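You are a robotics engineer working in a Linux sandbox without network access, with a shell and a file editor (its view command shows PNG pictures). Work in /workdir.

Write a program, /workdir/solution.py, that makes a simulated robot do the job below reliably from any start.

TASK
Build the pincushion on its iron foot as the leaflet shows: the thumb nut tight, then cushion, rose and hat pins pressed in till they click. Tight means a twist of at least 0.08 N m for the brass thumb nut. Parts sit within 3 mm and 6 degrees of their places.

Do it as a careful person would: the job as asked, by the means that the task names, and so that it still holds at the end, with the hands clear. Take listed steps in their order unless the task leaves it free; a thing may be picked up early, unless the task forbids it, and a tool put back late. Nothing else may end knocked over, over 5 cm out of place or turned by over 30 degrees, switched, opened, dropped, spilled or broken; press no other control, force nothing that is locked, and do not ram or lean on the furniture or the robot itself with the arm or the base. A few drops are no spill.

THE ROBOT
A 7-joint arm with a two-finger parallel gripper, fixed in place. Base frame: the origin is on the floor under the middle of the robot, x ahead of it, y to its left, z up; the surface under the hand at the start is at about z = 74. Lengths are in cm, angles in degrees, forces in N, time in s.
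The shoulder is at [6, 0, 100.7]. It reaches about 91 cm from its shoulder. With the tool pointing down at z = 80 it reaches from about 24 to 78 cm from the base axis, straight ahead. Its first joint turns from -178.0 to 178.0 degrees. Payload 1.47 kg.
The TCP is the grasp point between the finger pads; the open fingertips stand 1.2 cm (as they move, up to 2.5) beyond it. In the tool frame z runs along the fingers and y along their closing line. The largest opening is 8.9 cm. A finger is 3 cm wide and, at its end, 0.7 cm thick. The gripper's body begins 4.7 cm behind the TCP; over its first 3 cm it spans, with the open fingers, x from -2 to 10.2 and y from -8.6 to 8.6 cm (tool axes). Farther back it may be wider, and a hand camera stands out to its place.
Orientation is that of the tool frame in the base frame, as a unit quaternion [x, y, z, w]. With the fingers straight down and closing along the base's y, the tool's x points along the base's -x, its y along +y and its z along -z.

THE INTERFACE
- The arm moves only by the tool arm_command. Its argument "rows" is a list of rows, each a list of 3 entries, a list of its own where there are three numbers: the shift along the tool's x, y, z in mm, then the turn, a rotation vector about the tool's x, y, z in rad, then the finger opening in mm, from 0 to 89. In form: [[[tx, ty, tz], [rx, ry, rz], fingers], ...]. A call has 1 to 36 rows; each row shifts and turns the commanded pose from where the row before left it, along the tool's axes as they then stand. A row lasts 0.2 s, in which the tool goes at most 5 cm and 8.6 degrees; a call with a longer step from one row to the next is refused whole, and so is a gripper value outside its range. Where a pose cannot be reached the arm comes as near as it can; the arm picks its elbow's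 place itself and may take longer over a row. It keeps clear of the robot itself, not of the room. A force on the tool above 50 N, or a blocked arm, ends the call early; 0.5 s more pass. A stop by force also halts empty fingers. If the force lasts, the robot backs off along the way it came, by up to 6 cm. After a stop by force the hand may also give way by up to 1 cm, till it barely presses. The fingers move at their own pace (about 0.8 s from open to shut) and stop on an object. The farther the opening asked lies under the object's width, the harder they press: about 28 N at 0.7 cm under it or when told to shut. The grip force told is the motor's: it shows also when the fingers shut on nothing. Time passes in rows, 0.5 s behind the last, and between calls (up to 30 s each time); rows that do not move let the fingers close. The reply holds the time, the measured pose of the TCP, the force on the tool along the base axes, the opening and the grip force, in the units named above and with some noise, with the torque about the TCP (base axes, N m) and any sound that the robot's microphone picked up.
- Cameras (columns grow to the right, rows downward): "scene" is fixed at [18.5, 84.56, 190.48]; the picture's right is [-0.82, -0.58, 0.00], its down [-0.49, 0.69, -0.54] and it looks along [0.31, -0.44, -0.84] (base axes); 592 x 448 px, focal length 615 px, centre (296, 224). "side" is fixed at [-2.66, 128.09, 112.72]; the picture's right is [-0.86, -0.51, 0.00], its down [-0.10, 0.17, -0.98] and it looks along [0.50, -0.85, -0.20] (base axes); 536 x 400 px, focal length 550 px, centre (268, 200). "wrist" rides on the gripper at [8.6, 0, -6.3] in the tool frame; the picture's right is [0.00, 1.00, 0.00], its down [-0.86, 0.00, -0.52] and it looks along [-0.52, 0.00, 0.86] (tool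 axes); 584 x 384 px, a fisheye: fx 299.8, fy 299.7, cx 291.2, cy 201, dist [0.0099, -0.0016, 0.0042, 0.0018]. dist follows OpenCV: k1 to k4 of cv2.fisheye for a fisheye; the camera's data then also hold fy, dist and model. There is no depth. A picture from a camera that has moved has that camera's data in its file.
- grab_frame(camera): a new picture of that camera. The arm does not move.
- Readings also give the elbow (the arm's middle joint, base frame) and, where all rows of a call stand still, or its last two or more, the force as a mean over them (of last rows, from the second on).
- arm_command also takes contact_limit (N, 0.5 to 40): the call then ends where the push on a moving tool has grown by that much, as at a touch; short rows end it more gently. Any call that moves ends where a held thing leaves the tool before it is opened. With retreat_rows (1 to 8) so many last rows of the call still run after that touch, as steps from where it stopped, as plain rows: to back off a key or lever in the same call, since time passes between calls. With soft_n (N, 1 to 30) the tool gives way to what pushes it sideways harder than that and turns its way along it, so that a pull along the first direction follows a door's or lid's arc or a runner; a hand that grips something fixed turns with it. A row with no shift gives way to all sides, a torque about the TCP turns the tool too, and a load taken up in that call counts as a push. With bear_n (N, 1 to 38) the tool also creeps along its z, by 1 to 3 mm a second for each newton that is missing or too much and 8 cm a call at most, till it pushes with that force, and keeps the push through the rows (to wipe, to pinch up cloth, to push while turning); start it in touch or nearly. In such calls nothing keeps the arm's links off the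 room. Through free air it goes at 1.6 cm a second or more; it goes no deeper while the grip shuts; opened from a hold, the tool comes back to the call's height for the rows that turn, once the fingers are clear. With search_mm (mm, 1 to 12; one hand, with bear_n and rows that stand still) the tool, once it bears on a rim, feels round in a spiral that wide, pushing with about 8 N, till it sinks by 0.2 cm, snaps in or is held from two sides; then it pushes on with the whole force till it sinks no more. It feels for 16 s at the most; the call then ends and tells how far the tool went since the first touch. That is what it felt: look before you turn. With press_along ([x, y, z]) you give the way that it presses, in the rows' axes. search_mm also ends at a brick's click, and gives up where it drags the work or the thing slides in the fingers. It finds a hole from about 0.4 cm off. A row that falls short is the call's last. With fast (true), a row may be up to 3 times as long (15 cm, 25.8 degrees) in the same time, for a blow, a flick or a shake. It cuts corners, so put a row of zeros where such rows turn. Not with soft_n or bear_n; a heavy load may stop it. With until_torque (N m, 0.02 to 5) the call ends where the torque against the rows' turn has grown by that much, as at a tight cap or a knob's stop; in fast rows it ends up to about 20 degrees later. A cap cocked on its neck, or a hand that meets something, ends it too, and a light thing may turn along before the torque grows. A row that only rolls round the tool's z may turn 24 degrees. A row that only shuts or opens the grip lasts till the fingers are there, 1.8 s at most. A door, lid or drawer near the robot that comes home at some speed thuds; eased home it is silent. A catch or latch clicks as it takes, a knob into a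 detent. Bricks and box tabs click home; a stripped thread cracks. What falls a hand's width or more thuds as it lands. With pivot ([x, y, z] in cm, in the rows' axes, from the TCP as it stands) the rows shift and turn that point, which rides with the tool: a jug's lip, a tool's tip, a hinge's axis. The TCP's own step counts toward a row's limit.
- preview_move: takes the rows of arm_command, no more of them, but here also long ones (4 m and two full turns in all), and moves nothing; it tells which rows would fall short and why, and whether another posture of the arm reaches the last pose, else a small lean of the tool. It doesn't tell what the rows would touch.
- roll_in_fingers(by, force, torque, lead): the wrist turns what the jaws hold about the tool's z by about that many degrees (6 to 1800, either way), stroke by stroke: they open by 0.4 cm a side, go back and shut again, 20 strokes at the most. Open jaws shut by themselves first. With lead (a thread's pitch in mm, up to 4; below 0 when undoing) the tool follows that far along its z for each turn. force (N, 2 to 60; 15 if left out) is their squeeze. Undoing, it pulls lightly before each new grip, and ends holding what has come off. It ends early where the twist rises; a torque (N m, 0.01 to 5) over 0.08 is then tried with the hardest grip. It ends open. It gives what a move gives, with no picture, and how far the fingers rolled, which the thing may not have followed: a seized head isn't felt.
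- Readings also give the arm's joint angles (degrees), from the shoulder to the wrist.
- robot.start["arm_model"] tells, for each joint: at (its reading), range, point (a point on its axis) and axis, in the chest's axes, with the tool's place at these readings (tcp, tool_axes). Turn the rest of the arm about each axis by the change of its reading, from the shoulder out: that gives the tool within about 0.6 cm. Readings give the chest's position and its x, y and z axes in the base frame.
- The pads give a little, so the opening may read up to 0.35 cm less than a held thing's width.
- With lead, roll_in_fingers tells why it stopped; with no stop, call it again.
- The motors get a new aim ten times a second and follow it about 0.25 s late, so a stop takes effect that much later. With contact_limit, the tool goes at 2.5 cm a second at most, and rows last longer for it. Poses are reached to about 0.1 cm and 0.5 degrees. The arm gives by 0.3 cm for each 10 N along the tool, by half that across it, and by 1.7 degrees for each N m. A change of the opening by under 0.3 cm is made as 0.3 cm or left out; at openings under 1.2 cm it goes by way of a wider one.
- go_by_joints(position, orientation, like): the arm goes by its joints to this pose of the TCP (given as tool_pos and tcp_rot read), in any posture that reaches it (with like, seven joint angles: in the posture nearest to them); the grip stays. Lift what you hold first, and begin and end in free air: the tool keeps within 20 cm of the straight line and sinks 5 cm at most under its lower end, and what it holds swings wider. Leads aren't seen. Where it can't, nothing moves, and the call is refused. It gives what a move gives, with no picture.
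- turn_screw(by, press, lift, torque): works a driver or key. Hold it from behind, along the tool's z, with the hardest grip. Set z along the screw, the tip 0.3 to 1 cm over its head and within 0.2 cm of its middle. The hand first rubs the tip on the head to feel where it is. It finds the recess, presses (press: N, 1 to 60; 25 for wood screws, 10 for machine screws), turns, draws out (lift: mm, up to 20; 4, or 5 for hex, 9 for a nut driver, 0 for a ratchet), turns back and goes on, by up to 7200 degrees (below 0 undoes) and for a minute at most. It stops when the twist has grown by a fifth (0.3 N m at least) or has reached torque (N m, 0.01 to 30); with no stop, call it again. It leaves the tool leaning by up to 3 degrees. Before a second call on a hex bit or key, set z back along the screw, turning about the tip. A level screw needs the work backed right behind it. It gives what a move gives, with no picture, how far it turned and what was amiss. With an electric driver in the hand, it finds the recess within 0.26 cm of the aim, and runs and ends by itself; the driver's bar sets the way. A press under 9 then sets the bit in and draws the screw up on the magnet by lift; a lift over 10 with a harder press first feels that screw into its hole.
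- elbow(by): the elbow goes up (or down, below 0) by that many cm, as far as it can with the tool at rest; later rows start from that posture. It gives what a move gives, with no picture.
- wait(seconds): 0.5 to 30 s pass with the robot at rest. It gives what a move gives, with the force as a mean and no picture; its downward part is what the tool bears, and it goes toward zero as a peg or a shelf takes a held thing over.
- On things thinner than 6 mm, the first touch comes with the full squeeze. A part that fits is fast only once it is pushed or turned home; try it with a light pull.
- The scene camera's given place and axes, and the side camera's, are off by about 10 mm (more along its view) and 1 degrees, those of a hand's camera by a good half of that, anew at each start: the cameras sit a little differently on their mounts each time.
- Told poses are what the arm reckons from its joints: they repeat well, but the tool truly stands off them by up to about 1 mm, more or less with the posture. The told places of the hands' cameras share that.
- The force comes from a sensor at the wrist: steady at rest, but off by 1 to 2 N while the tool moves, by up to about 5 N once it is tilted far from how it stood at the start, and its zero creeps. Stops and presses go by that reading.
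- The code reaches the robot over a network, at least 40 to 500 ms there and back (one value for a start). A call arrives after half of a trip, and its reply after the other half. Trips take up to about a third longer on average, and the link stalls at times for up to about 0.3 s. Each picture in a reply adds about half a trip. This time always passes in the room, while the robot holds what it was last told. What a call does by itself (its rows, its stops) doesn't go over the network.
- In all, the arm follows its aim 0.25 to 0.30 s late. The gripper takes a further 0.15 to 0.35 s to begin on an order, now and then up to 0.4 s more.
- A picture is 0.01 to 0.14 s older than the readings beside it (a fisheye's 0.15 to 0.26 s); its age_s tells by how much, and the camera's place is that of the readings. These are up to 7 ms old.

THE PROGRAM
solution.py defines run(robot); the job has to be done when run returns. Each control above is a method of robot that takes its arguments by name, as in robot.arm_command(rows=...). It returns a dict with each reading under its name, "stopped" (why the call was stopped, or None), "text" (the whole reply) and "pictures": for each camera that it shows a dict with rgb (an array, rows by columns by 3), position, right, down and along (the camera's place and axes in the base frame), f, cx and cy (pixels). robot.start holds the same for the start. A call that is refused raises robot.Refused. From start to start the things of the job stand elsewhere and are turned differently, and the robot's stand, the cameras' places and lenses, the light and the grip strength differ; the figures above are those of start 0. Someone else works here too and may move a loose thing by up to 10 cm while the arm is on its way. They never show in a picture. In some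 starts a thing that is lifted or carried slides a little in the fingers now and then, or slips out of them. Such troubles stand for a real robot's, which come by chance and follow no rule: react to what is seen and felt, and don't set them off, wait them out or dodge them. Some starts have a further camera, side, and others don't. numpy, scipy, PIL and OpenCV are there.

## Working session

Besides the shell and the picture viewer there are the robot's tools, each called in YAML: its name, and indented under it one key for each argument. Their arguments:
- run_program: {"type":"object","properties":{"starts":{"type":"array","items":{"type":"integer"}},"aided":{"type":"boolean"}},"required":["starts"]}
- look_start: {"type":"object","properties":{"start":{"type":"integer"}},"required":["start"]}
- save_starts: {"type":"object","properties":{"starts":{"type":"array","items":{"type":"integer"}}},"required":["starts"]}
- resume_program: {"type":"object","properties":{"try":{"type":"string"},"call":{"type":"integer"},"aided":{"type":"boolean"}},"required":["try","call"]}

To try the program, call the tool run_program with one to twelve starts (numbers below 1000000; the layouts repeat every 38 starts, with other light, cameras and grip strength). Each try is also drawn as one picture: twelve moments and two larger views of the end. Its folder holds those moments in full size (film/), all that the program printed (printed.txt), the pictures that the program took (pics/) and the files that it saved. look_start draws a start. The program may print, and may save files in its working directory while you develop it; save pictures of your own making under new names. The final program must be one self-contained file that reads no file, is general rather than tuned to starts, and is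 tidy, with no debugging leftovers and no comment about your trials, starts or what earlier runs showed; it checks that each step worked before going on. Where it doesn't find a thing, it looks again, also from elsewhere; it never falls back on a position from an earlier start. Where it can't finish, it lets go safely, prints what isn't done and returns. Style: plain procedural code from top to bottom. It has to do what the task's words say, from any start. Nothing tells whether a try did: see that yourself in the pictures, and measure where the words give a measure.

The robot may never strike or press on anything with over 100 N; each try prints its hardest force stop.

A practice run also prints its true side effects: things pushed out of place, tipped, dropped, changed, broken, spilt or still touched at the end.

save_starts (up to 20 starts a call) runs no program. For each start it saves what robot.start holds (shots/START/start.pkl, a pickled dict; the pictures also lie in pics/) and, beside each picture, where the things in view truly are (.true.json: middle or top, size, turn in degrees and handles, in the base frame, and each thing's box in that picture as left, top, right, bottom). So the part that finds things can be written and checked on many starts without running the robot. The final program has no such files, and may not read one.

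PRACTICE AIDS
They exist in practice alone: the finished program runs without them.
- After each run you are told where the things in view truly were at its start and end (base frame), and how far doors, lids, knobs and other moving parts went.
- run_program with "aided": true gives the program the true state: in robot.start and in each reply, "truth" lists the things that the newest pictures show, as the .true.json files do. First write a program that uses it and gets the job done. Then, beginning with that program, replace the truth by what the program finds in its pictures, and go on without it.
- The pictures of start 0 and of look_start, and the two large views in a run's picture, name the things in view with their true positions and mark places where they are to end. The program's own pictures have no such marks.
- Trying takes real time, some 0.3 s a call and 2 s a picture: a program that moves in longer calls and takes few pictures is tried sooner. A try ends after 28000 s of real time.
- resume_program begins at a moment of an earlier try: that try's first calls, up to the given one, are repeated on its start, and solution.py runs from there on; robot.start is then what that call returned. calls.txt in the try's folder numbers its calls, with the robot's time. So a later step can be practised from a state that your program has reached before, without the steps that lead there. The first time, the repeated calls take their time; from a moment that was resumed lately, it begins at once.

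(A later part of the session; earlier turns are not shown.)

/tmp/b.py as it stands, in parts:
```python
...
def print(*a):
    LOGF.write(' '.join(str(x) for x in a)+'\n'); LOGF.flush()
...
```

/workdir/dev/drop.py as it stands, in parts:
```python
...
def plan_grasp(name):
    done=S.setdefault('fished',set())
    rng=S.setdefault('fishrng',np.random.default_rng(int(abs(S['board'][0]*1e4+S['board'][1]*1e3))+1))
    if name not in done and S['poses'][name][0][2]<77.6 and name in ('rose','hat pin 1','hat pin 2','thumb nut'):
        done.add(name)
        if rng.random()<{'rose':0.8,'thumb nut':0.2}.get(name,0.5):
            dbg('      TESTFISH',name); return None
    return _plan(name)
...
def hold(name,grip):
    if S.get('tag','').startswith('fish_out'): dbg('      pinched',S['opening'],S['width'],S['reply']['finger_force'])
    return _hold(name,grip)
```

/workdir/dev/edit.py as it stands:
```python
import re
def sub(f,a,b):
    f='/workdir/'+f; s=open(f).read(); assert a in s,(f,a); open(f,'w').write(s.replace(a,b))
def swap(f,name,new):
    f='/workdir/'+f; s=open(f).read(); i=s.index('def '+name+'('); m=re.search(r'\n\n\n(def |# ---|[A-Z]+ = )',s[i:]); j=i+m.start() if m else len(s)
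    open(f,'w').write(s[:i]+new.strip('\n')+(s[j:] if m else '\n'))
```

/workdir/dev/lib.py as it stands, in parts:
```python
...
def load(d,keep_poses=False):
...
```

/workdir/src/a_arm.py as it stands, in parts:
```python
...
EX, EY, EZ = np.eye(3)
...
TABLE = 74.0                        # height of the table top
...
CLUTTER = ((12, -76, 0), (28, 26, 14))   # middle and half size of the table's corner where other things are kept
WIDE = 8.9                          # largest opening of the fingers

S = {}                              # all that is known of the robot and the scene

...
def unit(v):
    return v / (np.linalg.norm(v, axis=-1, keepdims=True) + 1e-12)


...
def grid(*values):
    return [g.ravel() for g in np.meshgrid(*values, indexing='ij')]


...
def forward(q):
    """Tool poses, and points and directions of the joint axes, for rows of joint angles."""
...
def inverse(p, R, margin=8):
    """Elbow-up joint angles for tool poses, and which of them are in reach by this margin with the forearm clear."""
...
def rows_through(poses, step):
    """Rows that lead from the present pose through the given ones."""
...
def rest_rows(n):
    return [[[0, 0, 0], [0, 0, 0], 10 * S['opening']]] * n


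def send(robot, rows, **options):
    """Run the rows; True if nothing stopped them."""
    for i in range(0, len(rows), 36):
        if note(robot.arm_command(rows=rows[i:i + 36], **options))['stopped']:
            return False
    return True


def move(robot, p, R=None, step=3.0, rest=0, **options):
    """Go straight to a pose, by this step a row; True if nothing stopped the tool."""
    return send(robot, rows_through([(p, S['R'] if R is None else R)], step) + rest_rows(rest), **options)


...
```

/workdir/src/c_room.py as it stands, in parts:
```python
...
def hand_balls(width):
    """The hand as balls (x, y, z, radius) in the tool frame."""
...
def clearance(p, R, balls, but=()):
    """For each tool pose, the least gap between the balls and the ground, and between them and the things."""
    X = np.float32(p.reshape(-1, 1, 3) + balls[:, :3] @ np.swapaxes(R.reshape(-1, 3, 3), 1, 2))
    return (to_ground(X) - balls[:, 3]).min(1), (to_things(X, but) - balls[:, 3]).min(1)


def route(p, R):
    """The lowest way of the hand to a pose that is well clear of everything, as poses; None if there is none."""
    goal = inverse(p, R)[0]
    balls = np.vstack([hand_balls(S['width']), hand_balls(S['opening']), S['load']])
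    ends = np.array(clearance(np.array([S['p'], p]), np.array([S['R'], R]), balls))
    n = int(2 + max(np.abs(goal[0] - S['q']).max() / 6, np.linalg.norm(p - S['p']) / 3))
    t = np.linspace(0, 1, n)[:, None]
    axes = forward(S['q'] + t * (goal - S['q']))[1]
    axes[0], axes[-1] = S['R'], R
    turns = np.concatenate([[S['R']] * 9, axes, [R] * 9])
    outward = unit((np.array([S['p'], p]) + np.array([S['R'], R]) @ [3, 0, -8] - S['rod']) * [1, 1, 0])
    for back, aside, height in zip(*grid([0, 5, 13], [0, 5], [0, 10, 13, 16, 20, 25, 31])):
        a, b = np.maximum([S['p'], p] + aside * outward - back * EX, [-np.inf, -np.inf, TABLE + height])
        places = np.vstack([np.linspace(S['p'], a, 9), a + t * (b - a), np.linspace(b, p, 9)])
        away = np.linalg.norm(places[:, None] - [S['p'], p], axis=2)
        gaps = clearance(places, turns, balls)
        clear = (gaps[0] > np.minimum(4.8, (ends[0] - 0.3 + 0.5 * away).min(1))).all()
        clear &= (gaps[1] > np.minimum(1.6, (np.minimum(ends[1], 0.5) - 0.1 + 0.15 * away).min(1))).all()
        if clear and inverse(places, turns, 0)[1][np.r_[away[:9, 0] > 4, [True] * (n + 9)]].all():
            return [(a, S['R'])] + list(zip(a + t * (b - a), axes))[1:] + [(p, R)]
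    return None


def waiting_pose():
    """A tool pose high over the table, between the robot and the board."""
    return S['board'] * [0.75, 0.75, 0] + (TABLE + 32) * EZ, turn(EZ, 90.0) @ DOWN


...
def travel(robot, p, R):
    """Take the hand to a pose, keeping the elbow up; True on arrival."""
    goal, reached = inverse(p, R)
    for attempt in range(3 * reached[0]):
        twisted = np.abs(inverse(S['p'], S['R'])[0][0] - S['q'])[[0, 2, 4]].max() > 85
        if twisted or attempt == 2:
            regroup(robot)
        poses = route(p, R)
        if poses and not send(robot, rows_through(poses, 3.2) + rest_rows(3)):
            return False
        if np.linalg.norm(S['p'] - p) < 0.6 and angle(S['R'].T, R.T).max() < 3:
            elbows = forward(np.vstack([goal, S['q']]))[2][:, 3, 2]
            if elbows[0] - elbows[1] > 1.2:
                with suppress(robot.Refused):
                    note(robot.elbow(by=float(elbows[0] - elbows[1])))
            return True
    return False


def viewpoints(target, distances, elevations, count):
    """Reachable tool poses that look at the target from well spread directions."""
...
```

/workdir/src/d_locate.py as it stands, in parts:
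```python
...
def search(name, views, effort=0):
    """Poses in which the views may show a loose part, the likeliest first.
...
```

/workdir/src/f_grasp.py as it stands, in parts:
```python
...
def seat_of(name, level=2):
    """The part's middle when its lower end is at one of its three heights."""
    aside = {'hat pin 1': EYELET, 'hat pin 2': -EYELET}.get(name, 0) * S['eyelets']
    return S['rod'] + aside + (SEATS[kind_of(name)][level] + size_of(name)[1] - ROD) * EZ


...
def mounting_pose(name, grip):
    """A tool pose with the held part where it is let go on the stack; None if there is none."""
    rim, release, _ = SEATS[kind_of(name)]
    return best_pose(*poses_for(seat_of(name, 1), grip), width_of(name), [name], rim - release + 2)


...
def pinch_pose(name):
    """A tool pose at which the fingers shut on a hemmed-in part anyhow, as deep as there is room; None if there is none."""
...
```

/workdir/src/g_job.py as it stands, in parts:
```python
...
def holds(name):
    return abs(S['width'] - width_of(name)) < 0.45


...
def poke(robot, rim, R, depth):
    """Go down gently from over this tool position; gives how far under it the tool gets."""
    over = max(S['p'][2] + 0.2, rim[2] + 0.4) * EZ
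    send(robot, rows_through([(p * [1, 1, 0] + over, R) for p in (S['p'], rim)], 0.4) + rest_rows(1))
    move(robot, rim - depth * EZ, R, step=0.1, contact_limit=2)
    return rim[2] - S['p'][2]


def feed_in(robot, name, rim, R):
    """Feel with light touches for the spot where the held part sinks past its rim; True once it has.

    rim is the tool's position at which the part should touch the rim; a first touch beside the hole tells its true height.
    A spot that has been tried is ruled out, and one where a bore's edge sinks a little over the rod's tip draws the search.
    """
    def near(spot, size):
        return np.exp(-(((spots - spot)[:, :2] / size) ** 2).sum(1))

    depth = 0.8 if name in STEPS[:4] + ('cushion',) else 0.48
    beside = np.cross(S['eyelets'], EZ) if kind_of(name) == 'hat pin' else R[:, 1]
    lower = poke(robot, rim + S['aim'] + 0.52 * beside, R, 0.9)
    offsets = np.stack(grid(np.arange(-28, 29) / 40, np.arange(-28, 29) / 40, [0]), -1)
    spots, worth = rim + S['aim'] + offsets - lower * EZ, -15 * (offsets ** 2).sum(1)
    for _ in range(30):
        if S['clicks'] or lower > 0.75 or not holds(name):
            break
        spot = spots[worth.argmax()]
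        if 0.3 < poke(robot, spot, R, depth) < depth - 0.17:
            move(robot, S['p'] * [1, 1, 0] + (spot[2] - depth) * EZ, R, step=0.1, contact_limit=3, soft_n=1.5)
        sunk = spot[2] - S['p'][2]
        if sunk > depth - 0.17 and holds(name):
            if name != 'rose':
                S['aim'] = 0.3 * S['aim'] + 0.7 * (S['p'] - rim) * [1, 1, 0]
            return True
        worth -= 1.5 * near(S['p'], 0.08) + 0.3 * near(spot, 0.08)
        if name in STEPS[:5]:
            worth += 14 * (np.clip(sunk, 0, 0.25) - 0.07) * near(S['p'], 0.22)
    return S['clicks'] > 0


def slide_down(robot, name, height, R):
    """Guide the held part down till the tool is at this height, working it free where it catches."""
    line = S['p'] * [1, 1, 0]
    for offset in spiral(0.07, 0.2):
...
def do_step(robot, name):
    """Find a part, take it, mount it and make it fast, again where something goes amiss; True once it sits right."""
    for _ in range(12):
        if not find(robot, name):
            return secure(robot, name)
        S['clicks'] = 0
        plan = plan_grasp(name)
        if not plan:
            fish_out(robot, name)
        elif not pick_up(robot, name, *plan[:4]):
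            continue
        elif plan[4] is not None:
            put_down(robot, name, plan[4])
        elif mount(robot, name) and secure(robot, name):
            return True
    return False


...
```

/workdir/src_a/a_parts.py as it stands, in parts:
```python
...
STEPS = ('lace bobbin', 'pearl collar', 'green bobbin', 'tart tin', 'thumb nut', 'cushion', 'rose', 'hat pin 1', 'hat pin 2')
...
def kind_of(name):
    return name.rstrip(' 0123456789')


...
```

View /workdir/runs/026_start230/film.png

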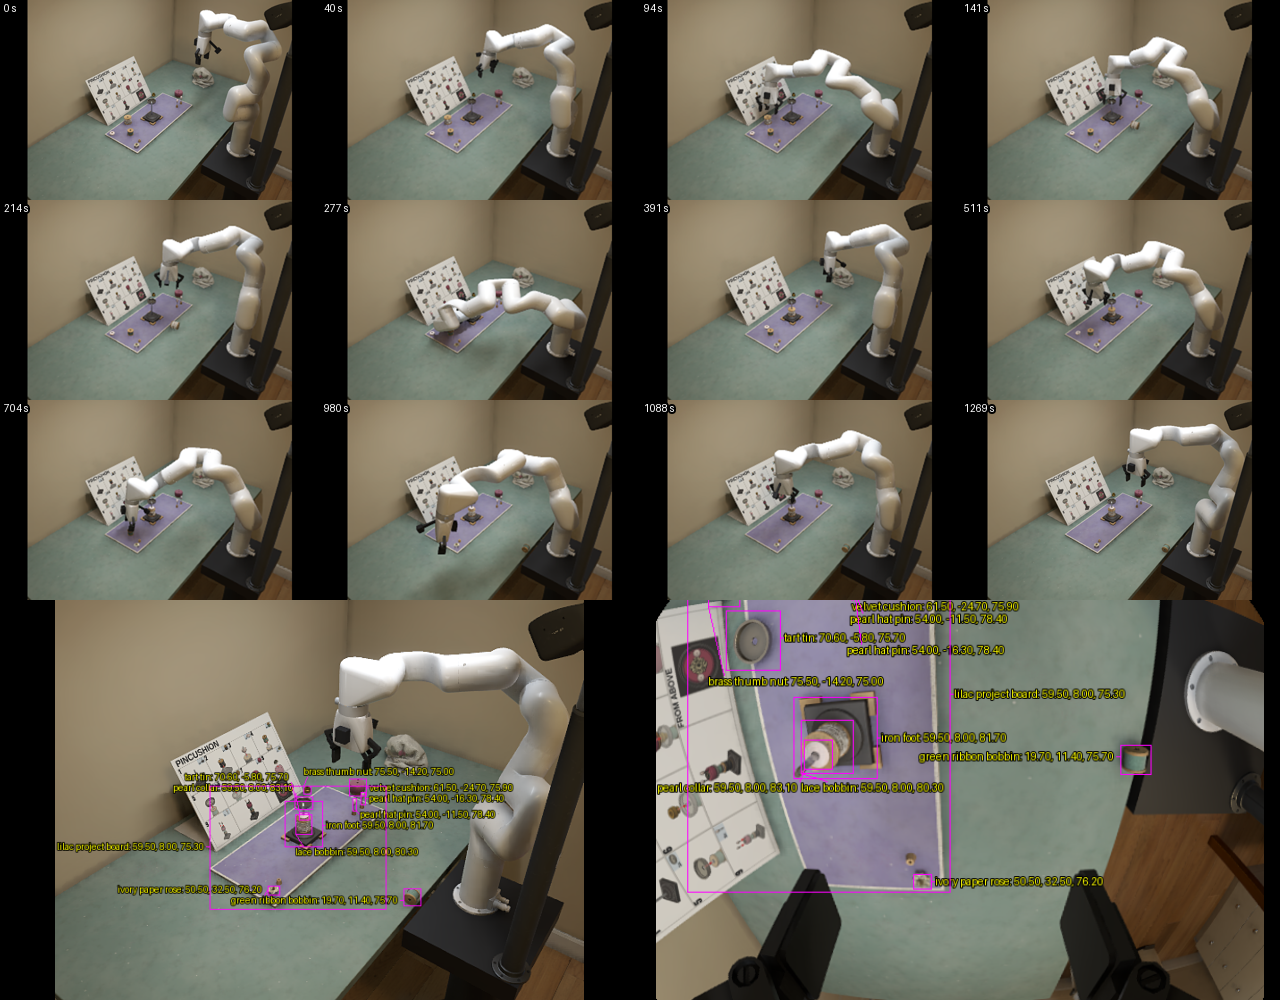

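```bash
cd /workdir && cat > /tmp/e.py <<'E'
exec(open('/workdir/dev/edit.py').read())
sub('src/c_room.py','''def route(p, R):
    """The lowest way of the hand to a pose that is well clear of everything, as poses; None if there is none."""
''','''def route(p, R, room):
    """The lowest clear way of the hand to a pose, with this room on the way up and down, as poses; empty if there is none."""
''')
sub('src/c_room.py','''    for back, aside, height in zip(''','''    wanted = np.repeat([room, ROOM, room], [9, n, 9])
    for back, aside, height in zip(''')
sub('src/c_room.py','np.minimum(1.6, (np.minimum(ends[1]','np.minimum(wanted, (np.minimum(ends[1]')
sub('src/c_room.py','''[1:] + [(p, R)]
    return None''','''[1:] + [(p, R)]
    return []''')
sub('src/c_room.py','''        poses = route(p, R)
        if poses and not send(robot, rows_through(poses, 3.2) + rest_rows(3)):''','''        rows = rows_through(route(p, R, ROOM), 3.2) or rows_through(route(p, R, 0.4), 1.0)
        if rows and not send(robot, rows + rest_rows(3)):''')
sub('src/a_arm.py','''WIDE = 8.9                          # largest opening of the fingers
''','''WIDE = 8.9                          # largest opening of the fingers
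ROOM = 1.6                          # the gap that the hand keeps to things when it passes them at speed
''')
swap('src/g_job.py','feed_in','''
def feed_in(robot, name, rim, R):
    """Feel with light touches for the spot where the held part sinks past its rim; True once it has.

    rim is the tool's position at which the part should touch the rim; a first touch beside the hole tells its true height.
    A spot that has been tried is ruled out, and one where a bore's edge sinks a little over the rod's tip draws the search.
    The rose's short stem may go in only a little before the fingers touch, so for it a second such dip will do.
    """
    def near(spot, size):
        return np.exp(-(((spots - spot)[:, :2] / size) ** 2).sum(1))

    depth = 0.8 if name in STEPS[:4] + ('cushion',) else 0.48
    beside = np.cross(S['eyelets'], EZ) if kind_of(name) == 'hat pin' else R[:, 1]
    lower = poke(robot, rim + S['aim'] + 0.52 * beside, R, 0.9)
    offsets = np.stack(grid(np.arange(-28, 29) / 40, np.arange(-28, 29) / 40, [0]), -1)
    spots, worth = rim + S['aim'] + offsets - lower * EZ, -15 * (offsets ** 2).sum(1)
    sunk, dips = 0.0, 0
    for _ in range(30):
        if S['clicks'] or lower > 0.75 or not holds(name):
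            break
        spot = spots[worth.argmax()]
        if 0.3 < poke(robot, spot, R, depth) < depth - 0.17:
            move(robot, S['p'] * [1, 1, 0] + (spot[2] - depth) * EZ, R, step=0.1, contact_limit=3, soft_n=1.5)
        before, sunk = sunk, spot[2] - S['p'][2]
        dips += name == 'rose' and sunk > before + 0.15
        if (sunk > depth - 0.17 or dips > 1) and holds(name):
            if name != 'rose':
                S['aim'] = 0.3 * S['aim'] + 0.7 * (S['p'] - rim) * [1, 1, 0]
            return True
        worth -= 1.5 * near(S['p'], 0.08) + 0.3 * near(spot, 0.08)
        if name in STEPS[:5]:
            worth += 14 * (np.clip(sunk, 0, 0.25) - 0.07) * near(S['p'], 0.22)
    return S['clicks'] > 0
''')
sub('src/g_job.py','for _ in range(12):\n        if not find','for _ in range(20):\n        if not find')
E
python3 /tmp/e.py; grep -n "route(" src/*.py dev/*.py | cut -c1-160
cat > /tmp/t.py <<'E'
exec(open('/workdir/dev/lib.py').read())
V=load('runs/026_start232',True)
S['done']=list(STEPS[:8]); S['poses']={n:(seat_of(n),EZ) for n in S['done']}; S['held']=None; S['load']=np.zeros((0,4))
S['poses']['hat pin 2']=(np.array([74.2,11.73,75.6]),unit(np.array([-.1,.99,.12])))
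p,R=waiting_pose(); S.update(p=p,R=R,q=inverse(p,R)[0][0],width=2.95,opening=2.95)
g,p,R,o,l=plan_grasp('hat pin 2'); print(p,R[:,2],o,l)
for room in (1.6,1.0,0.7,0.4):
    w=route(p-4*R[:,2],R,room); print(room,len(w),[x[0] for x in w[-2:]])
print(np.array([clearance(p+h*EZ,R,hand_balls(2.95))[1][0] for h in range(0,24,2)]))
V=load('runs/026_start224',True)
S['done']=list(STEPS[:6]); S['poses']={n:(seat_of(n),EZ) for n in S['done']}; S['held']=None; S['load']=np.zeros((0,4))
for m,a in (([73.28,14.36,75.],[-0.48,0.06,-0.88]),([73.22,14.31,75.08],[-0.57,0.07,-0.82])):
    S['poses']['rose']=(np.array(m),unit(np.array(a)))
    p,R=waiting_pose(); S.update(p=p,R=R,q=inverse(p,R)[0][0],width=4.44,opening=4.44)
    p,R=pinch_pose('rose'); print(p,R[:,2])
    for room in (1.6,1.0,0.7,0.4):
        w=route(p-4*R[:,2],R,room); print(room,len(w),[x[0] for x in w[-2:]])
E
python3 /tmp/t.py
```

```text
src/c_room.py:71:def route(p, R, room):
src/c_room.py:122:        rows = rows_through(route(p, R, ROOM), 3.2) or rows_through(route(p, R, 0.4), 1.0)
dev/dry.py:10:    elif route(p,R) is None:
dev/dry.py:11:        put(*waiting_pose()); out.append(('REGROUP-' if route(p,R) else 'NOWAY-')+tag)
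[73.98 13.96 77.9 ] [-0.01  0.12 -0.99] 2.95 None
1.6 0 []
1.0 0 []
0.7 0 []
0.4 0 []
[0.78 0.82 0.62 0.65 0.67 0.9  1.82 3.2  3.49 4.43 5.81 6.7 ]
[73.88 14.31 76.6 ] [-0. -0. -1.]
1.6 0 []
1.0 0 []
0.7 0 []
0.4 48 [array([73.69, 12.96, 90.  ]), array([73.88, 14.31, 80.6 ])]
[74.37 14.21 77.13] [-0. -0. -1.]
1.6 48 [array([74.37, 14.21, 90.  ]), array([74.37, 14.21, 81.13])]
1.0 48 [array([74.37, 14.21, 90.  ]), array([74.37, 14.21, 81.13])]
0.7 48 [array([74.37, 14.21, 90.  ]), array([74.37, 14.21, 81.13])]
0.4 48 [array([74.37, 14.21, 90.  ]), array([74.37, 14.21, 81.13])]
```

```bash
cd /workdir && cat > /tmp/t.py <<'E'
exec(open('/workdir/dev/lib.py').read())
V=load('runs/026_start232',True)
S['done']=list(STEPS[:8]); S['poses']={n:(seat_of(n),EZ) for n in S['done']}; S['held']=None; S['load']=np.zeros((0,4))
S['poses']['hat pin 2']=(np.array([74.2,11.73,75.6]),unit(np.array([-.1,.99,.12])))
p,R=waiting_pose(); S.update(p=p,R=R,q=inverse(p,R)[0][0],width=2.95,opening=2.95)
g,p,R,o,l=plan_grasp('hat pin 2'); p=p-4*R[:,2]
for h in range(0,24,2):
    q,ok=inverse(p+h*EZ,R,0); pts=forward(q)[2]
    print(h,(p+h*EZ)[2].round(),q[0].round(),ok,pts[0,5].round(),clearance(p+h*EZ,R,hand_balls(2.95))[1].round(2), np.linalg.norm(forward(q)[0]-p-h*EZ).round(2))
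goal = inverse(p, R)[0]
balls = np.vstack([hand_balls(S['width']), hand_balls(S['opening']), S['load']])
n = int(2 + max(np.abs(goal[0] - S['q']).max() / 6, np.linalg.norm(p - S['p']) / 3))
t = np.linspace(0, 1, n)[:, None]
axes = forward(S['q'] + t * (goal - S['q']))[1]
axes[0], axes[-1] = S['R'], R
turns = np.concatenate([[S['R']] * 9, axes, [R] * 9])
outward = unit((np.array([S['p'], p]) + np.array([S['R'], R]) @ [3, 0, -8] - S['rod']) * [1, 1, 0])
for back, aside, height in zip(*grid([0, 5, 13], [0, 5], [13, 16, 20, 25, 31])):
    a, b = np.maximum([S['p'], p] + aside * outward - back * EX, [-np.inf, -np.inf, TABLE + height])
    places = np.vstack([np.linspace(S['p'], a, 9), a + t * (b - a), np.linspace(b, p, 9)])
    g=clearance(places,turns,balls)[1]
    print(back,aside,height,g[9:-9].min().round(1),g[-9:].min().round(1),(~inverse(places,turns,0)[1]).sum())
E
python3 /tmp/t.py
```

```text
0 82.0 [  9.  55.   1.  58.   7.  66. -89.] [ True] [ 67.  10. 106.] [0.65] 0.0
2 84.0 [  9.  54.   1.  57.   7.  69. -89.] [ True] [ 67.  10. 108.] [0.68] 0.0
4 86.0 [  9.  53.   1.  55.   6.  71. -89.] [ True] [ 67.  10. 110.] [0.69] 0.0
6 88.0 [  9.  53.   1.  53.   6.  74. -88.] [ True] [ 67.  10. 112.] [0.9] 0.0
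8 90.0 [  9.  53.   1.  50.   6.  77. -88.] [ True] [ 67.  10. 114.] [1.84] 0.0
10 92.0 [  9.  53.   1.  46.   6.  80. -88.] [ True] [ 67.   9. 116.] [3.39] 0.0
12 94.0 [  9.  54.   1.  41.   6.  85. -87.] [ True] [ 67.   9. 118.] [3.65] 0.0
14 96.0 [  9.  57.   1.  33.   6.  90. -87.] [ True] [ 67.   9. 120.] [4.56] 0.0
16 98.0 [  8.  60.   2.  23.   6.  96. -86.] [False] [ 67.   9. 122.] [5.91] 0.18
18 100.0 [  8.  55.   2.  29.   5.  94. -86.] [False] [ 66.   9. 124.] [6.72] 0.78
20 102.0 [  8.  50.   3.  36.   5.  92. -86.] [False] [ 65.   9. 125.] [7.57] 1.81
22 104.0 [  8.  49.   3.  35.   5.  94. -86.] [False] [ 64.   9. 127.] [8.79] 2.47
0 0 13 -1.9 0.7 0
0 0 16 -0.6 0.7 0
0 0 20 0.1 0.7 0
0 0 25 3.0 0.7 3
0 0 31 7.4 0.7 8
0 5 13 -1.0 0.7 7
0 5 16 -0.3 0.7 8
0 5 20 0.5 0.7 10
0 5 25 3.3 0.7 11
0 5 31 7.4 0.7 14
5 0 13 -2.6 -2.9 0
5 0 16 -2.2 -2.2 0
5 0 20 -0.9 -1.2 0
5 0 25 1.6 -0.6 0
5 0 31 7.1 -0.4 0
5 5 13 -2.2 0.6 0
5 5 16 -1.4 0.6 0
5 5 20 -0.7 0.7 0
5 5 25 2.4 0.7 3
5 5 31 7.2 0.7 7
13 0 13 -3.1 -3.6 0
13 0 16 -1.7 -3.3 0
13 0 20 -0.5 -2.8 0
13 0 25 1.4 -2.4 0
13 0 31 7.0 -1.6 0
13 5 13 -2.5 -3.5 0
13 5 16 -2.1 -3.1 0
13 5 20 -0.9 -2.1 0
13 5 25 0.9 -1.2 0
13 5 31 6.8 -1.1 0
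```

```bash
cd /workdir && cat > /tmp/e.py <<'E'
exec(open('/workdir/dev/edit.py').read())
swap('src/c_room.py','route','''
def route(p, R, tight=False):
    """The lowest way of the hand to a pose that is well clear of everything, as poses; empty if there is none.

    A tight way begins and ends plumb, and may come nearer to the things there.
    """
    goal, ends = inverse(p, R)[0], np.array([S['p'], p])
    balls = np.vstack([hand_balls(S['width']), hand_balls(S['opening']), S['load']])
    at_ends = np.array(clearance(ends, np.array([S['R'], R]), balls))
    n = int(2 + max(np.abs(goal[0] - S['q']).max() / 6, np.linalg.norm(p - S['p']) / 3))
    t = np.linspace(0, 1, n)[:, None]
    axes = forward(S['q'] + t * (goal - S['q']))[1]
    axes[0], axes[-1] = S['R'], R
    turns = np.concatenate([[S['R']] * 15, axes, [R] * 15])
    outward = unit((ends + np.array([S['R'], R]) @ [3, 0, -8] - S['rod']) * [1, 1, 0])
    room = 1.6 - 1.2 * tight * np.repeat([1, 0, 1], [7, n + 16, 7])
    for back, aside, height in zip(*grid([0, 5, 13], [0, 5], [0, 10, 13, 16, 20, 25, 31])):
        up, down = np.maximum(ends, (TABLE + tight * min(height, 18)) * EZ - 999 * (EX + EY))
        a, b = np.maximum(ends + aside * outward - back * EX, (TABLE + height) * EZ - 999 * (EX + EY))
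        places = np.vstack([np.linspace(S['p'], up, 6), np.linspace(up, a, 9), a + t * (b - a),
                            np.linspace(b, down, 9), np.linspace(down, p, 6)])
        away = np.linalg.norm(places[:, None] - ends, axis=2)
        gaps = clearance(places, turns, balls)
        clear = (gaps[0] > np.minimum(4.8, (at_ends[0] - 0.3 + 0.5 * away).min(1))).all()
        clear &= (gaps[1] > np.minimum(room, (np.minimum(at_ends[1], 0.5) - 0.1 + 0.15 * away).min(1))).all()
        if clear and inverse(places, turns, 0)[1][np.r_[away[:15, 0] > 4, [True] * (n + 15)]].all():
            return [(up, S['R'])] + list(zip(a + t * (b - a), axes)) + [(down, R), (p, R)]
    return []
''')
sub('src/c_room.py',"""        up, down = np.maximum(ends, (TABLE + tight * min(height, 18)) * EZ - 999 * (EX + EY))
        a, b = np.maximum(ends + aside * outward - back * EX, (TABLE + height) * EZ - 999 * (EX + EY))
""","""        up, down = np.maximum(ends, [-np.inf, -np.inf, TABLE + tight * min(height, 18)])
        a, b = np.maximum(ends + aside * outward - back * EX, [-np.inf, -np.inf, TABLE + height])
""")
sub('src/c_room.py','rows_through(route(p, R, ROOM), 3.2) or rows_through(route(p, R, 0.4), 1.0)','rows_through(route(p, R), 3.2) or rows_through(route(p, R, tight=True), 1.0)')
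sub('src/a_arm.py','''ROOM = 1.6                          # the gap that the hand keeps to things when it passes them at speed
''','')
sub('dev/dry.py','elif route(p,R) is None:','elif not route(p,R) and route(p,R,True): out.append("TIGHT-"+tag)\n    elif not route(p,R):')
sub('dev/dry.py',"if route(p,R) else","if route(p,R) or route(p,R,True) else")
E
python3 /tmp/e.py; sed -n 1,20p dev/dry.py; sed -n '/^if __name__/,$p' dev/dry2.py
cat > /tmp/t.py <<'E'
exec(open('/workdir/dev/lib.py').read())
import re
src=open('/workdir/src_a/c_room.py').read(); old=src[src.index('def route('):src.index('def waiting_pose')].replace('def route(','def route_old('); exec(old)
V=load('runs/026_start232',True)
S['done']=list(STEPS[:8]); S['poses']={n:(seat_of(n),EZ) for n in S['done']}; S['held']=None; S['load']=np.zeros((0,4))
S['poses']['hat pin 2']=(np.array([74.2,11.73,75.6]),unit(np.array([-.1,.99,.12])))
p0,R0=waiting_pose(); S.update(p=p0,R=R0,q=inverse(p0,R0)[0][0],width=2.95,opening=2.95)
g,p,R,o,l=plan_grasp('hat pin 2')
for room in (False,True):
    w=route(p-4*R[:,2],R,room); print(room,len(w),[x[0] for x in w[-3:]])
S.update(p=p+4*EZ,R=R,q=inverse(p+4*EZ,R)[0][0],width=1.35,opening=0); hold('hat pin 2',g)
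m=mounting_pose('hat pin 2',g)
for room in (False,True):
    w=route(m[0]+3*EZ,m[1],room); print(room,len(w),[x[0] for x in w[:3]])
# same as before on ordinary moves
S.update(held=None,load=np.zeros((0,4)),width=WIDE,opening=WIDE); same=0; tot=0
vp=viewpoints(S['board']+[0,12,2],[14,20,30],[35,50,80],10)+viewpoints(S['board']+[0,0,15],[14,20],[35,50],6)
for (p,R),(p1,R1) in zip(vp,vp[3:]+vp[:3]):
    S.update(p=p,R=R,q=inverse(p,R)[0][0]); a=route_old(p1,R1); b=route(p1,R1)
    ra=rows_through(a or [],3.2); rb=rows_through(b,3.2); tot+=1
    same+=len(ra)==len(rb) and all(np.allclose(x[0],y[0]) and np.allclose(x[1],y[1]) for x,y in zip(ra,rb))
print(same,tot)
E
python3 /tmp/t.py
```

```text
exec(open('/workdir/dev/lib.py').read())
import time
from multiprocessing import Pool
cv2.setNumThreads(1)
TILTS={'lace bobbin':[0,90],'pearl collar':[0,90],'green bobbin':[0,90],'tart tin':[0,180],'thumb nut':[0,68,180],'cushion':[0,95,180],'rose':[36,156],'hat pin 1':[84],'hat pin 2':[84]}
RUNS=sorted(glob.glob('/workdir/runs/01[23]_*'))
def put(p,R): S['p'],S['R'],S['q']=p,R,inverse(p,R)[0][0]
def go(p,R,out,tag):
    if not inverse(p,R)[1][0]: out.append('UNREACH-'+tag)
    elif not route(p,R) and route(p,R,True): out.append("TIGHT-"+tag)
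    elif not route(p,R):
        put(*waiting_pose()); out.append(('REGROUP-' if route(p,R) or route(p,R,True) else 'NOWAY-')+tag)
    put(p,R)
def job(a):
    seed,name,tilt=a; rng=np.random.default_rng(seed); d=RUNS[seed%len(RUNS)]
    S.clear(); S.update(pickle.load(open(d+'/log.pkl','rb'))['S']); S.update(dice=rng,empty=[],eyelets=EY,held=None,load=np.zeros((0,4)),width=WIDE,opening=WIDE,rod=S['board']+ROD*EZ)
    S['poses']=pickle.load(open(d+'/stock.pkl','rb')); S['done']=list(STEPS[:STEPS.index(name)])
    for n in S['done']: S['poses'][n]=(seat_of(n),EZ)
    del S['poses'][name]
    while True:
if __name__=='__main__':
    N=int(sys.argv[1])
    cases=[('thumb nut',t,'tin') for t in (0,80,160)]+[('rose',t,'top') for t in (36,156)]+[('hat pin 1',84,'top')]+[(n,t,'foot') for n in TILTS if n!='hat pin 2' for t in TILTS[n]]
    if sys.argv[2:]: cases=[c for c in cases if c[0] in sys.argv[2:] and c[2]=='foot']
    with Pool(2) as P:
        for name,tilt,where in cases:
            t0=time.time(); print(name,tilt,where,*P.map(job2,[(1000*STEPS.index(name)+tilt*31+k,name,tilt,where) for k in range(N)]),f'({time.time()-t0:.0f}s)',flush=True)
False 0 []
True 37 [array([ 69.03,  13.48, 105.  ]), array([74.03, 13.48, 92.  ]), array([74.03, 13.48, 81.87])]
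False 0 []
True 15 [array([73.98, 13.96, 92.  ]), array([68.98, 13.96, 99.  ]), array([68.17, 13.5 , 99.  ])]
16 16
```

```bash
cd /workdir && python3 - <<'E'
exec(open('/workdir/dev/edit.py').read())
sub('src/c_room.py','''        rows = rows_through(route(p, R), 3.2) or rows_through(route(p, R, tight=True), 1.0)
        if rows and not send(robot, rows + rest_rows(3)):
            return False
''','''        poses, step, care = route(p, R), 3.2, {}
        if not poses:
            poses, step, care = route(p, R, tight=True), 1.0, {'contact_limit': 8}
        if poses and not send(robot, rows_through(poses, step) + rest_rows(3), **care):
            return False
''')
E
sed -n '20,$p' dev/dry.py; timeout 560 python3 dev/dry.py 10
```

```text
    while True:
        m=ground_at(S['board']+rng.uniform([-20,-32,0],[14,32,0]))+height_of(name,tilt)*EZ
        ax=turn(EZ,rng.uniform(0,360))@turn(EY,float(tilt))@EZ
        if to_things(m[None])[0]>np.linalg.norm(size_of(name))+.3 and abs(gap_under(name,np.r_[m,ax][None])[0])<.05 and np.linalg.norm(m[:2])<81: break
    out=[]
    for _ in range(3):
        pose=once(name,m,ax,out)
        if name!='rose' or out[-1] not in('L90','L105','L115'): break
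        ax=pose[1]@S['grip'][1]; side=unit(ax*[1,1,0]); m=ground_at(pose[0]+pose[1]@S['grip'][0]+2*side)+height_of(name,156)*EZ
        ax=turn(EZ,rng.normal(0,15))@(side*np.sin(np.radians(156))+EZ*np.cos(np.radians(156))); S.update(held=None,load=np.zeros((0,4)),width=WIDE,opening=WIDE)
    return '+'.join(out)
def once(name,m,ax,out):
    S['poses'][name]=(m,ax); put(*waiting_pose()); pose=None
    vp=viewpoints(m,[14,17,20,24,29],[35,50,65,80],4)
    if len(vp)<3: out.append(f'VIEWS{len(vp)}')
    for p,R in vp: go(p,R,out,'view')
    pl=plan_grasp(name)
    if not pl: out.append(f'NOPLAN{(m-S["board"])[:2].round()} r{np.linalg.norm(m[:2]):.0f} gap{to_things(m[None],[name])[0]:.1f}')
    else:
        g,p,R,o,lean=pl; S['width']=S['opening']=o; go(p-4*R[:,2],R,out,'pick'); put(p+4*EZ,R); hold(name,g); S['width']=width_of(name); S['opening']=S['width']-1.35
        rim,rel,_=SEATS[kind_of(name)]
        pose=mounting_pose(name,g) if lean is None else put_down_pose(name,g,lean)
        if not pose: out.append('NOPOSE')
        else: go(pose[0]+(rim-rel+1.8 if lean is None else 3)*EZ,pose[1],out,'carry')
        out.append('ok' if lean is None else f'L{abs(lean)}')
    return pose
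if __name__=='__main__':
    N=int(sys.argv[1]); only=sys.argv[2:] 
    with Pool(2) as P:
        for name in TILTS:
            if only and name not in only: continue
            for tilt in TILTS[name]:
                t0=time.time(); print(name,tilt,*P.map(job,[(1000*STEPS.index(name)+tilt*31+k,name,tilt) for k in range(N)]),f'({time.time()-t0:.0f}s)',flush=True)
lace bobbin 0 ok ok ok ok ok ok ok ok ok ok (7s)
lace bobbin 90 TIGHT-pick+ok ok ok ok ok ok ok ok ok ok (7s)
pearl collar 0 ok ok ok ok ok ok ok ok ok ok (8s)
pearl collar 90 ok ok ok ok ok ok ok ok ok ok (9s)
green bobbin 0 ok ok ok ok ok ok ok ok ok ok (6s)
green bobbin 90 ok ok ok ok ok ok ok ok ok ok (6s)
tart tin 0 ok ok ok ok ok ok ok ok ok ok (7s)
tart tin 180 L90 L90 L90 L90 L90 L90 L90 L90 L90 L90 (9s)
thumb nut 0 ok ok ok ok ok ok ok ok ok ok (12s)
thumb nut 68 L38 ok ok ok ok ok ok ok ok ok (12s)
thumb nut 180 L100 L90 L90 L100 L90 L100 L100 L100 L115 L100 (14s)
cushion 0 ok ok ok ok ok ok ok ok ok ok (8s)
cushion 95 ok ok ok ok ok ok ok ok ok ok (8s)
cushion 180 L90 L90 L90 L90 L90 L90 L70 L70 L90 L70 (13s)
rose 36 ok ok ok ok TIGHT-carry+ok ok ok ok ok ok (11s)
rose 156 L70 L70 NOPLAN[11. 30.] r80 gap10.5 L70 L90+L70 L90+L70 L70 L90+L70 L90+L70 L70 (15s)
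hat pin 1 84 ok ok NOPLAN[ -9. -30.] r55 gap6.0 ok ok ok ok ok ok NOPLAN[-15. -14.] r46 gap9.9 (7s)
hat pin 2 84 ok ok ok ok ok ok ok ok ok ok (8s)
```

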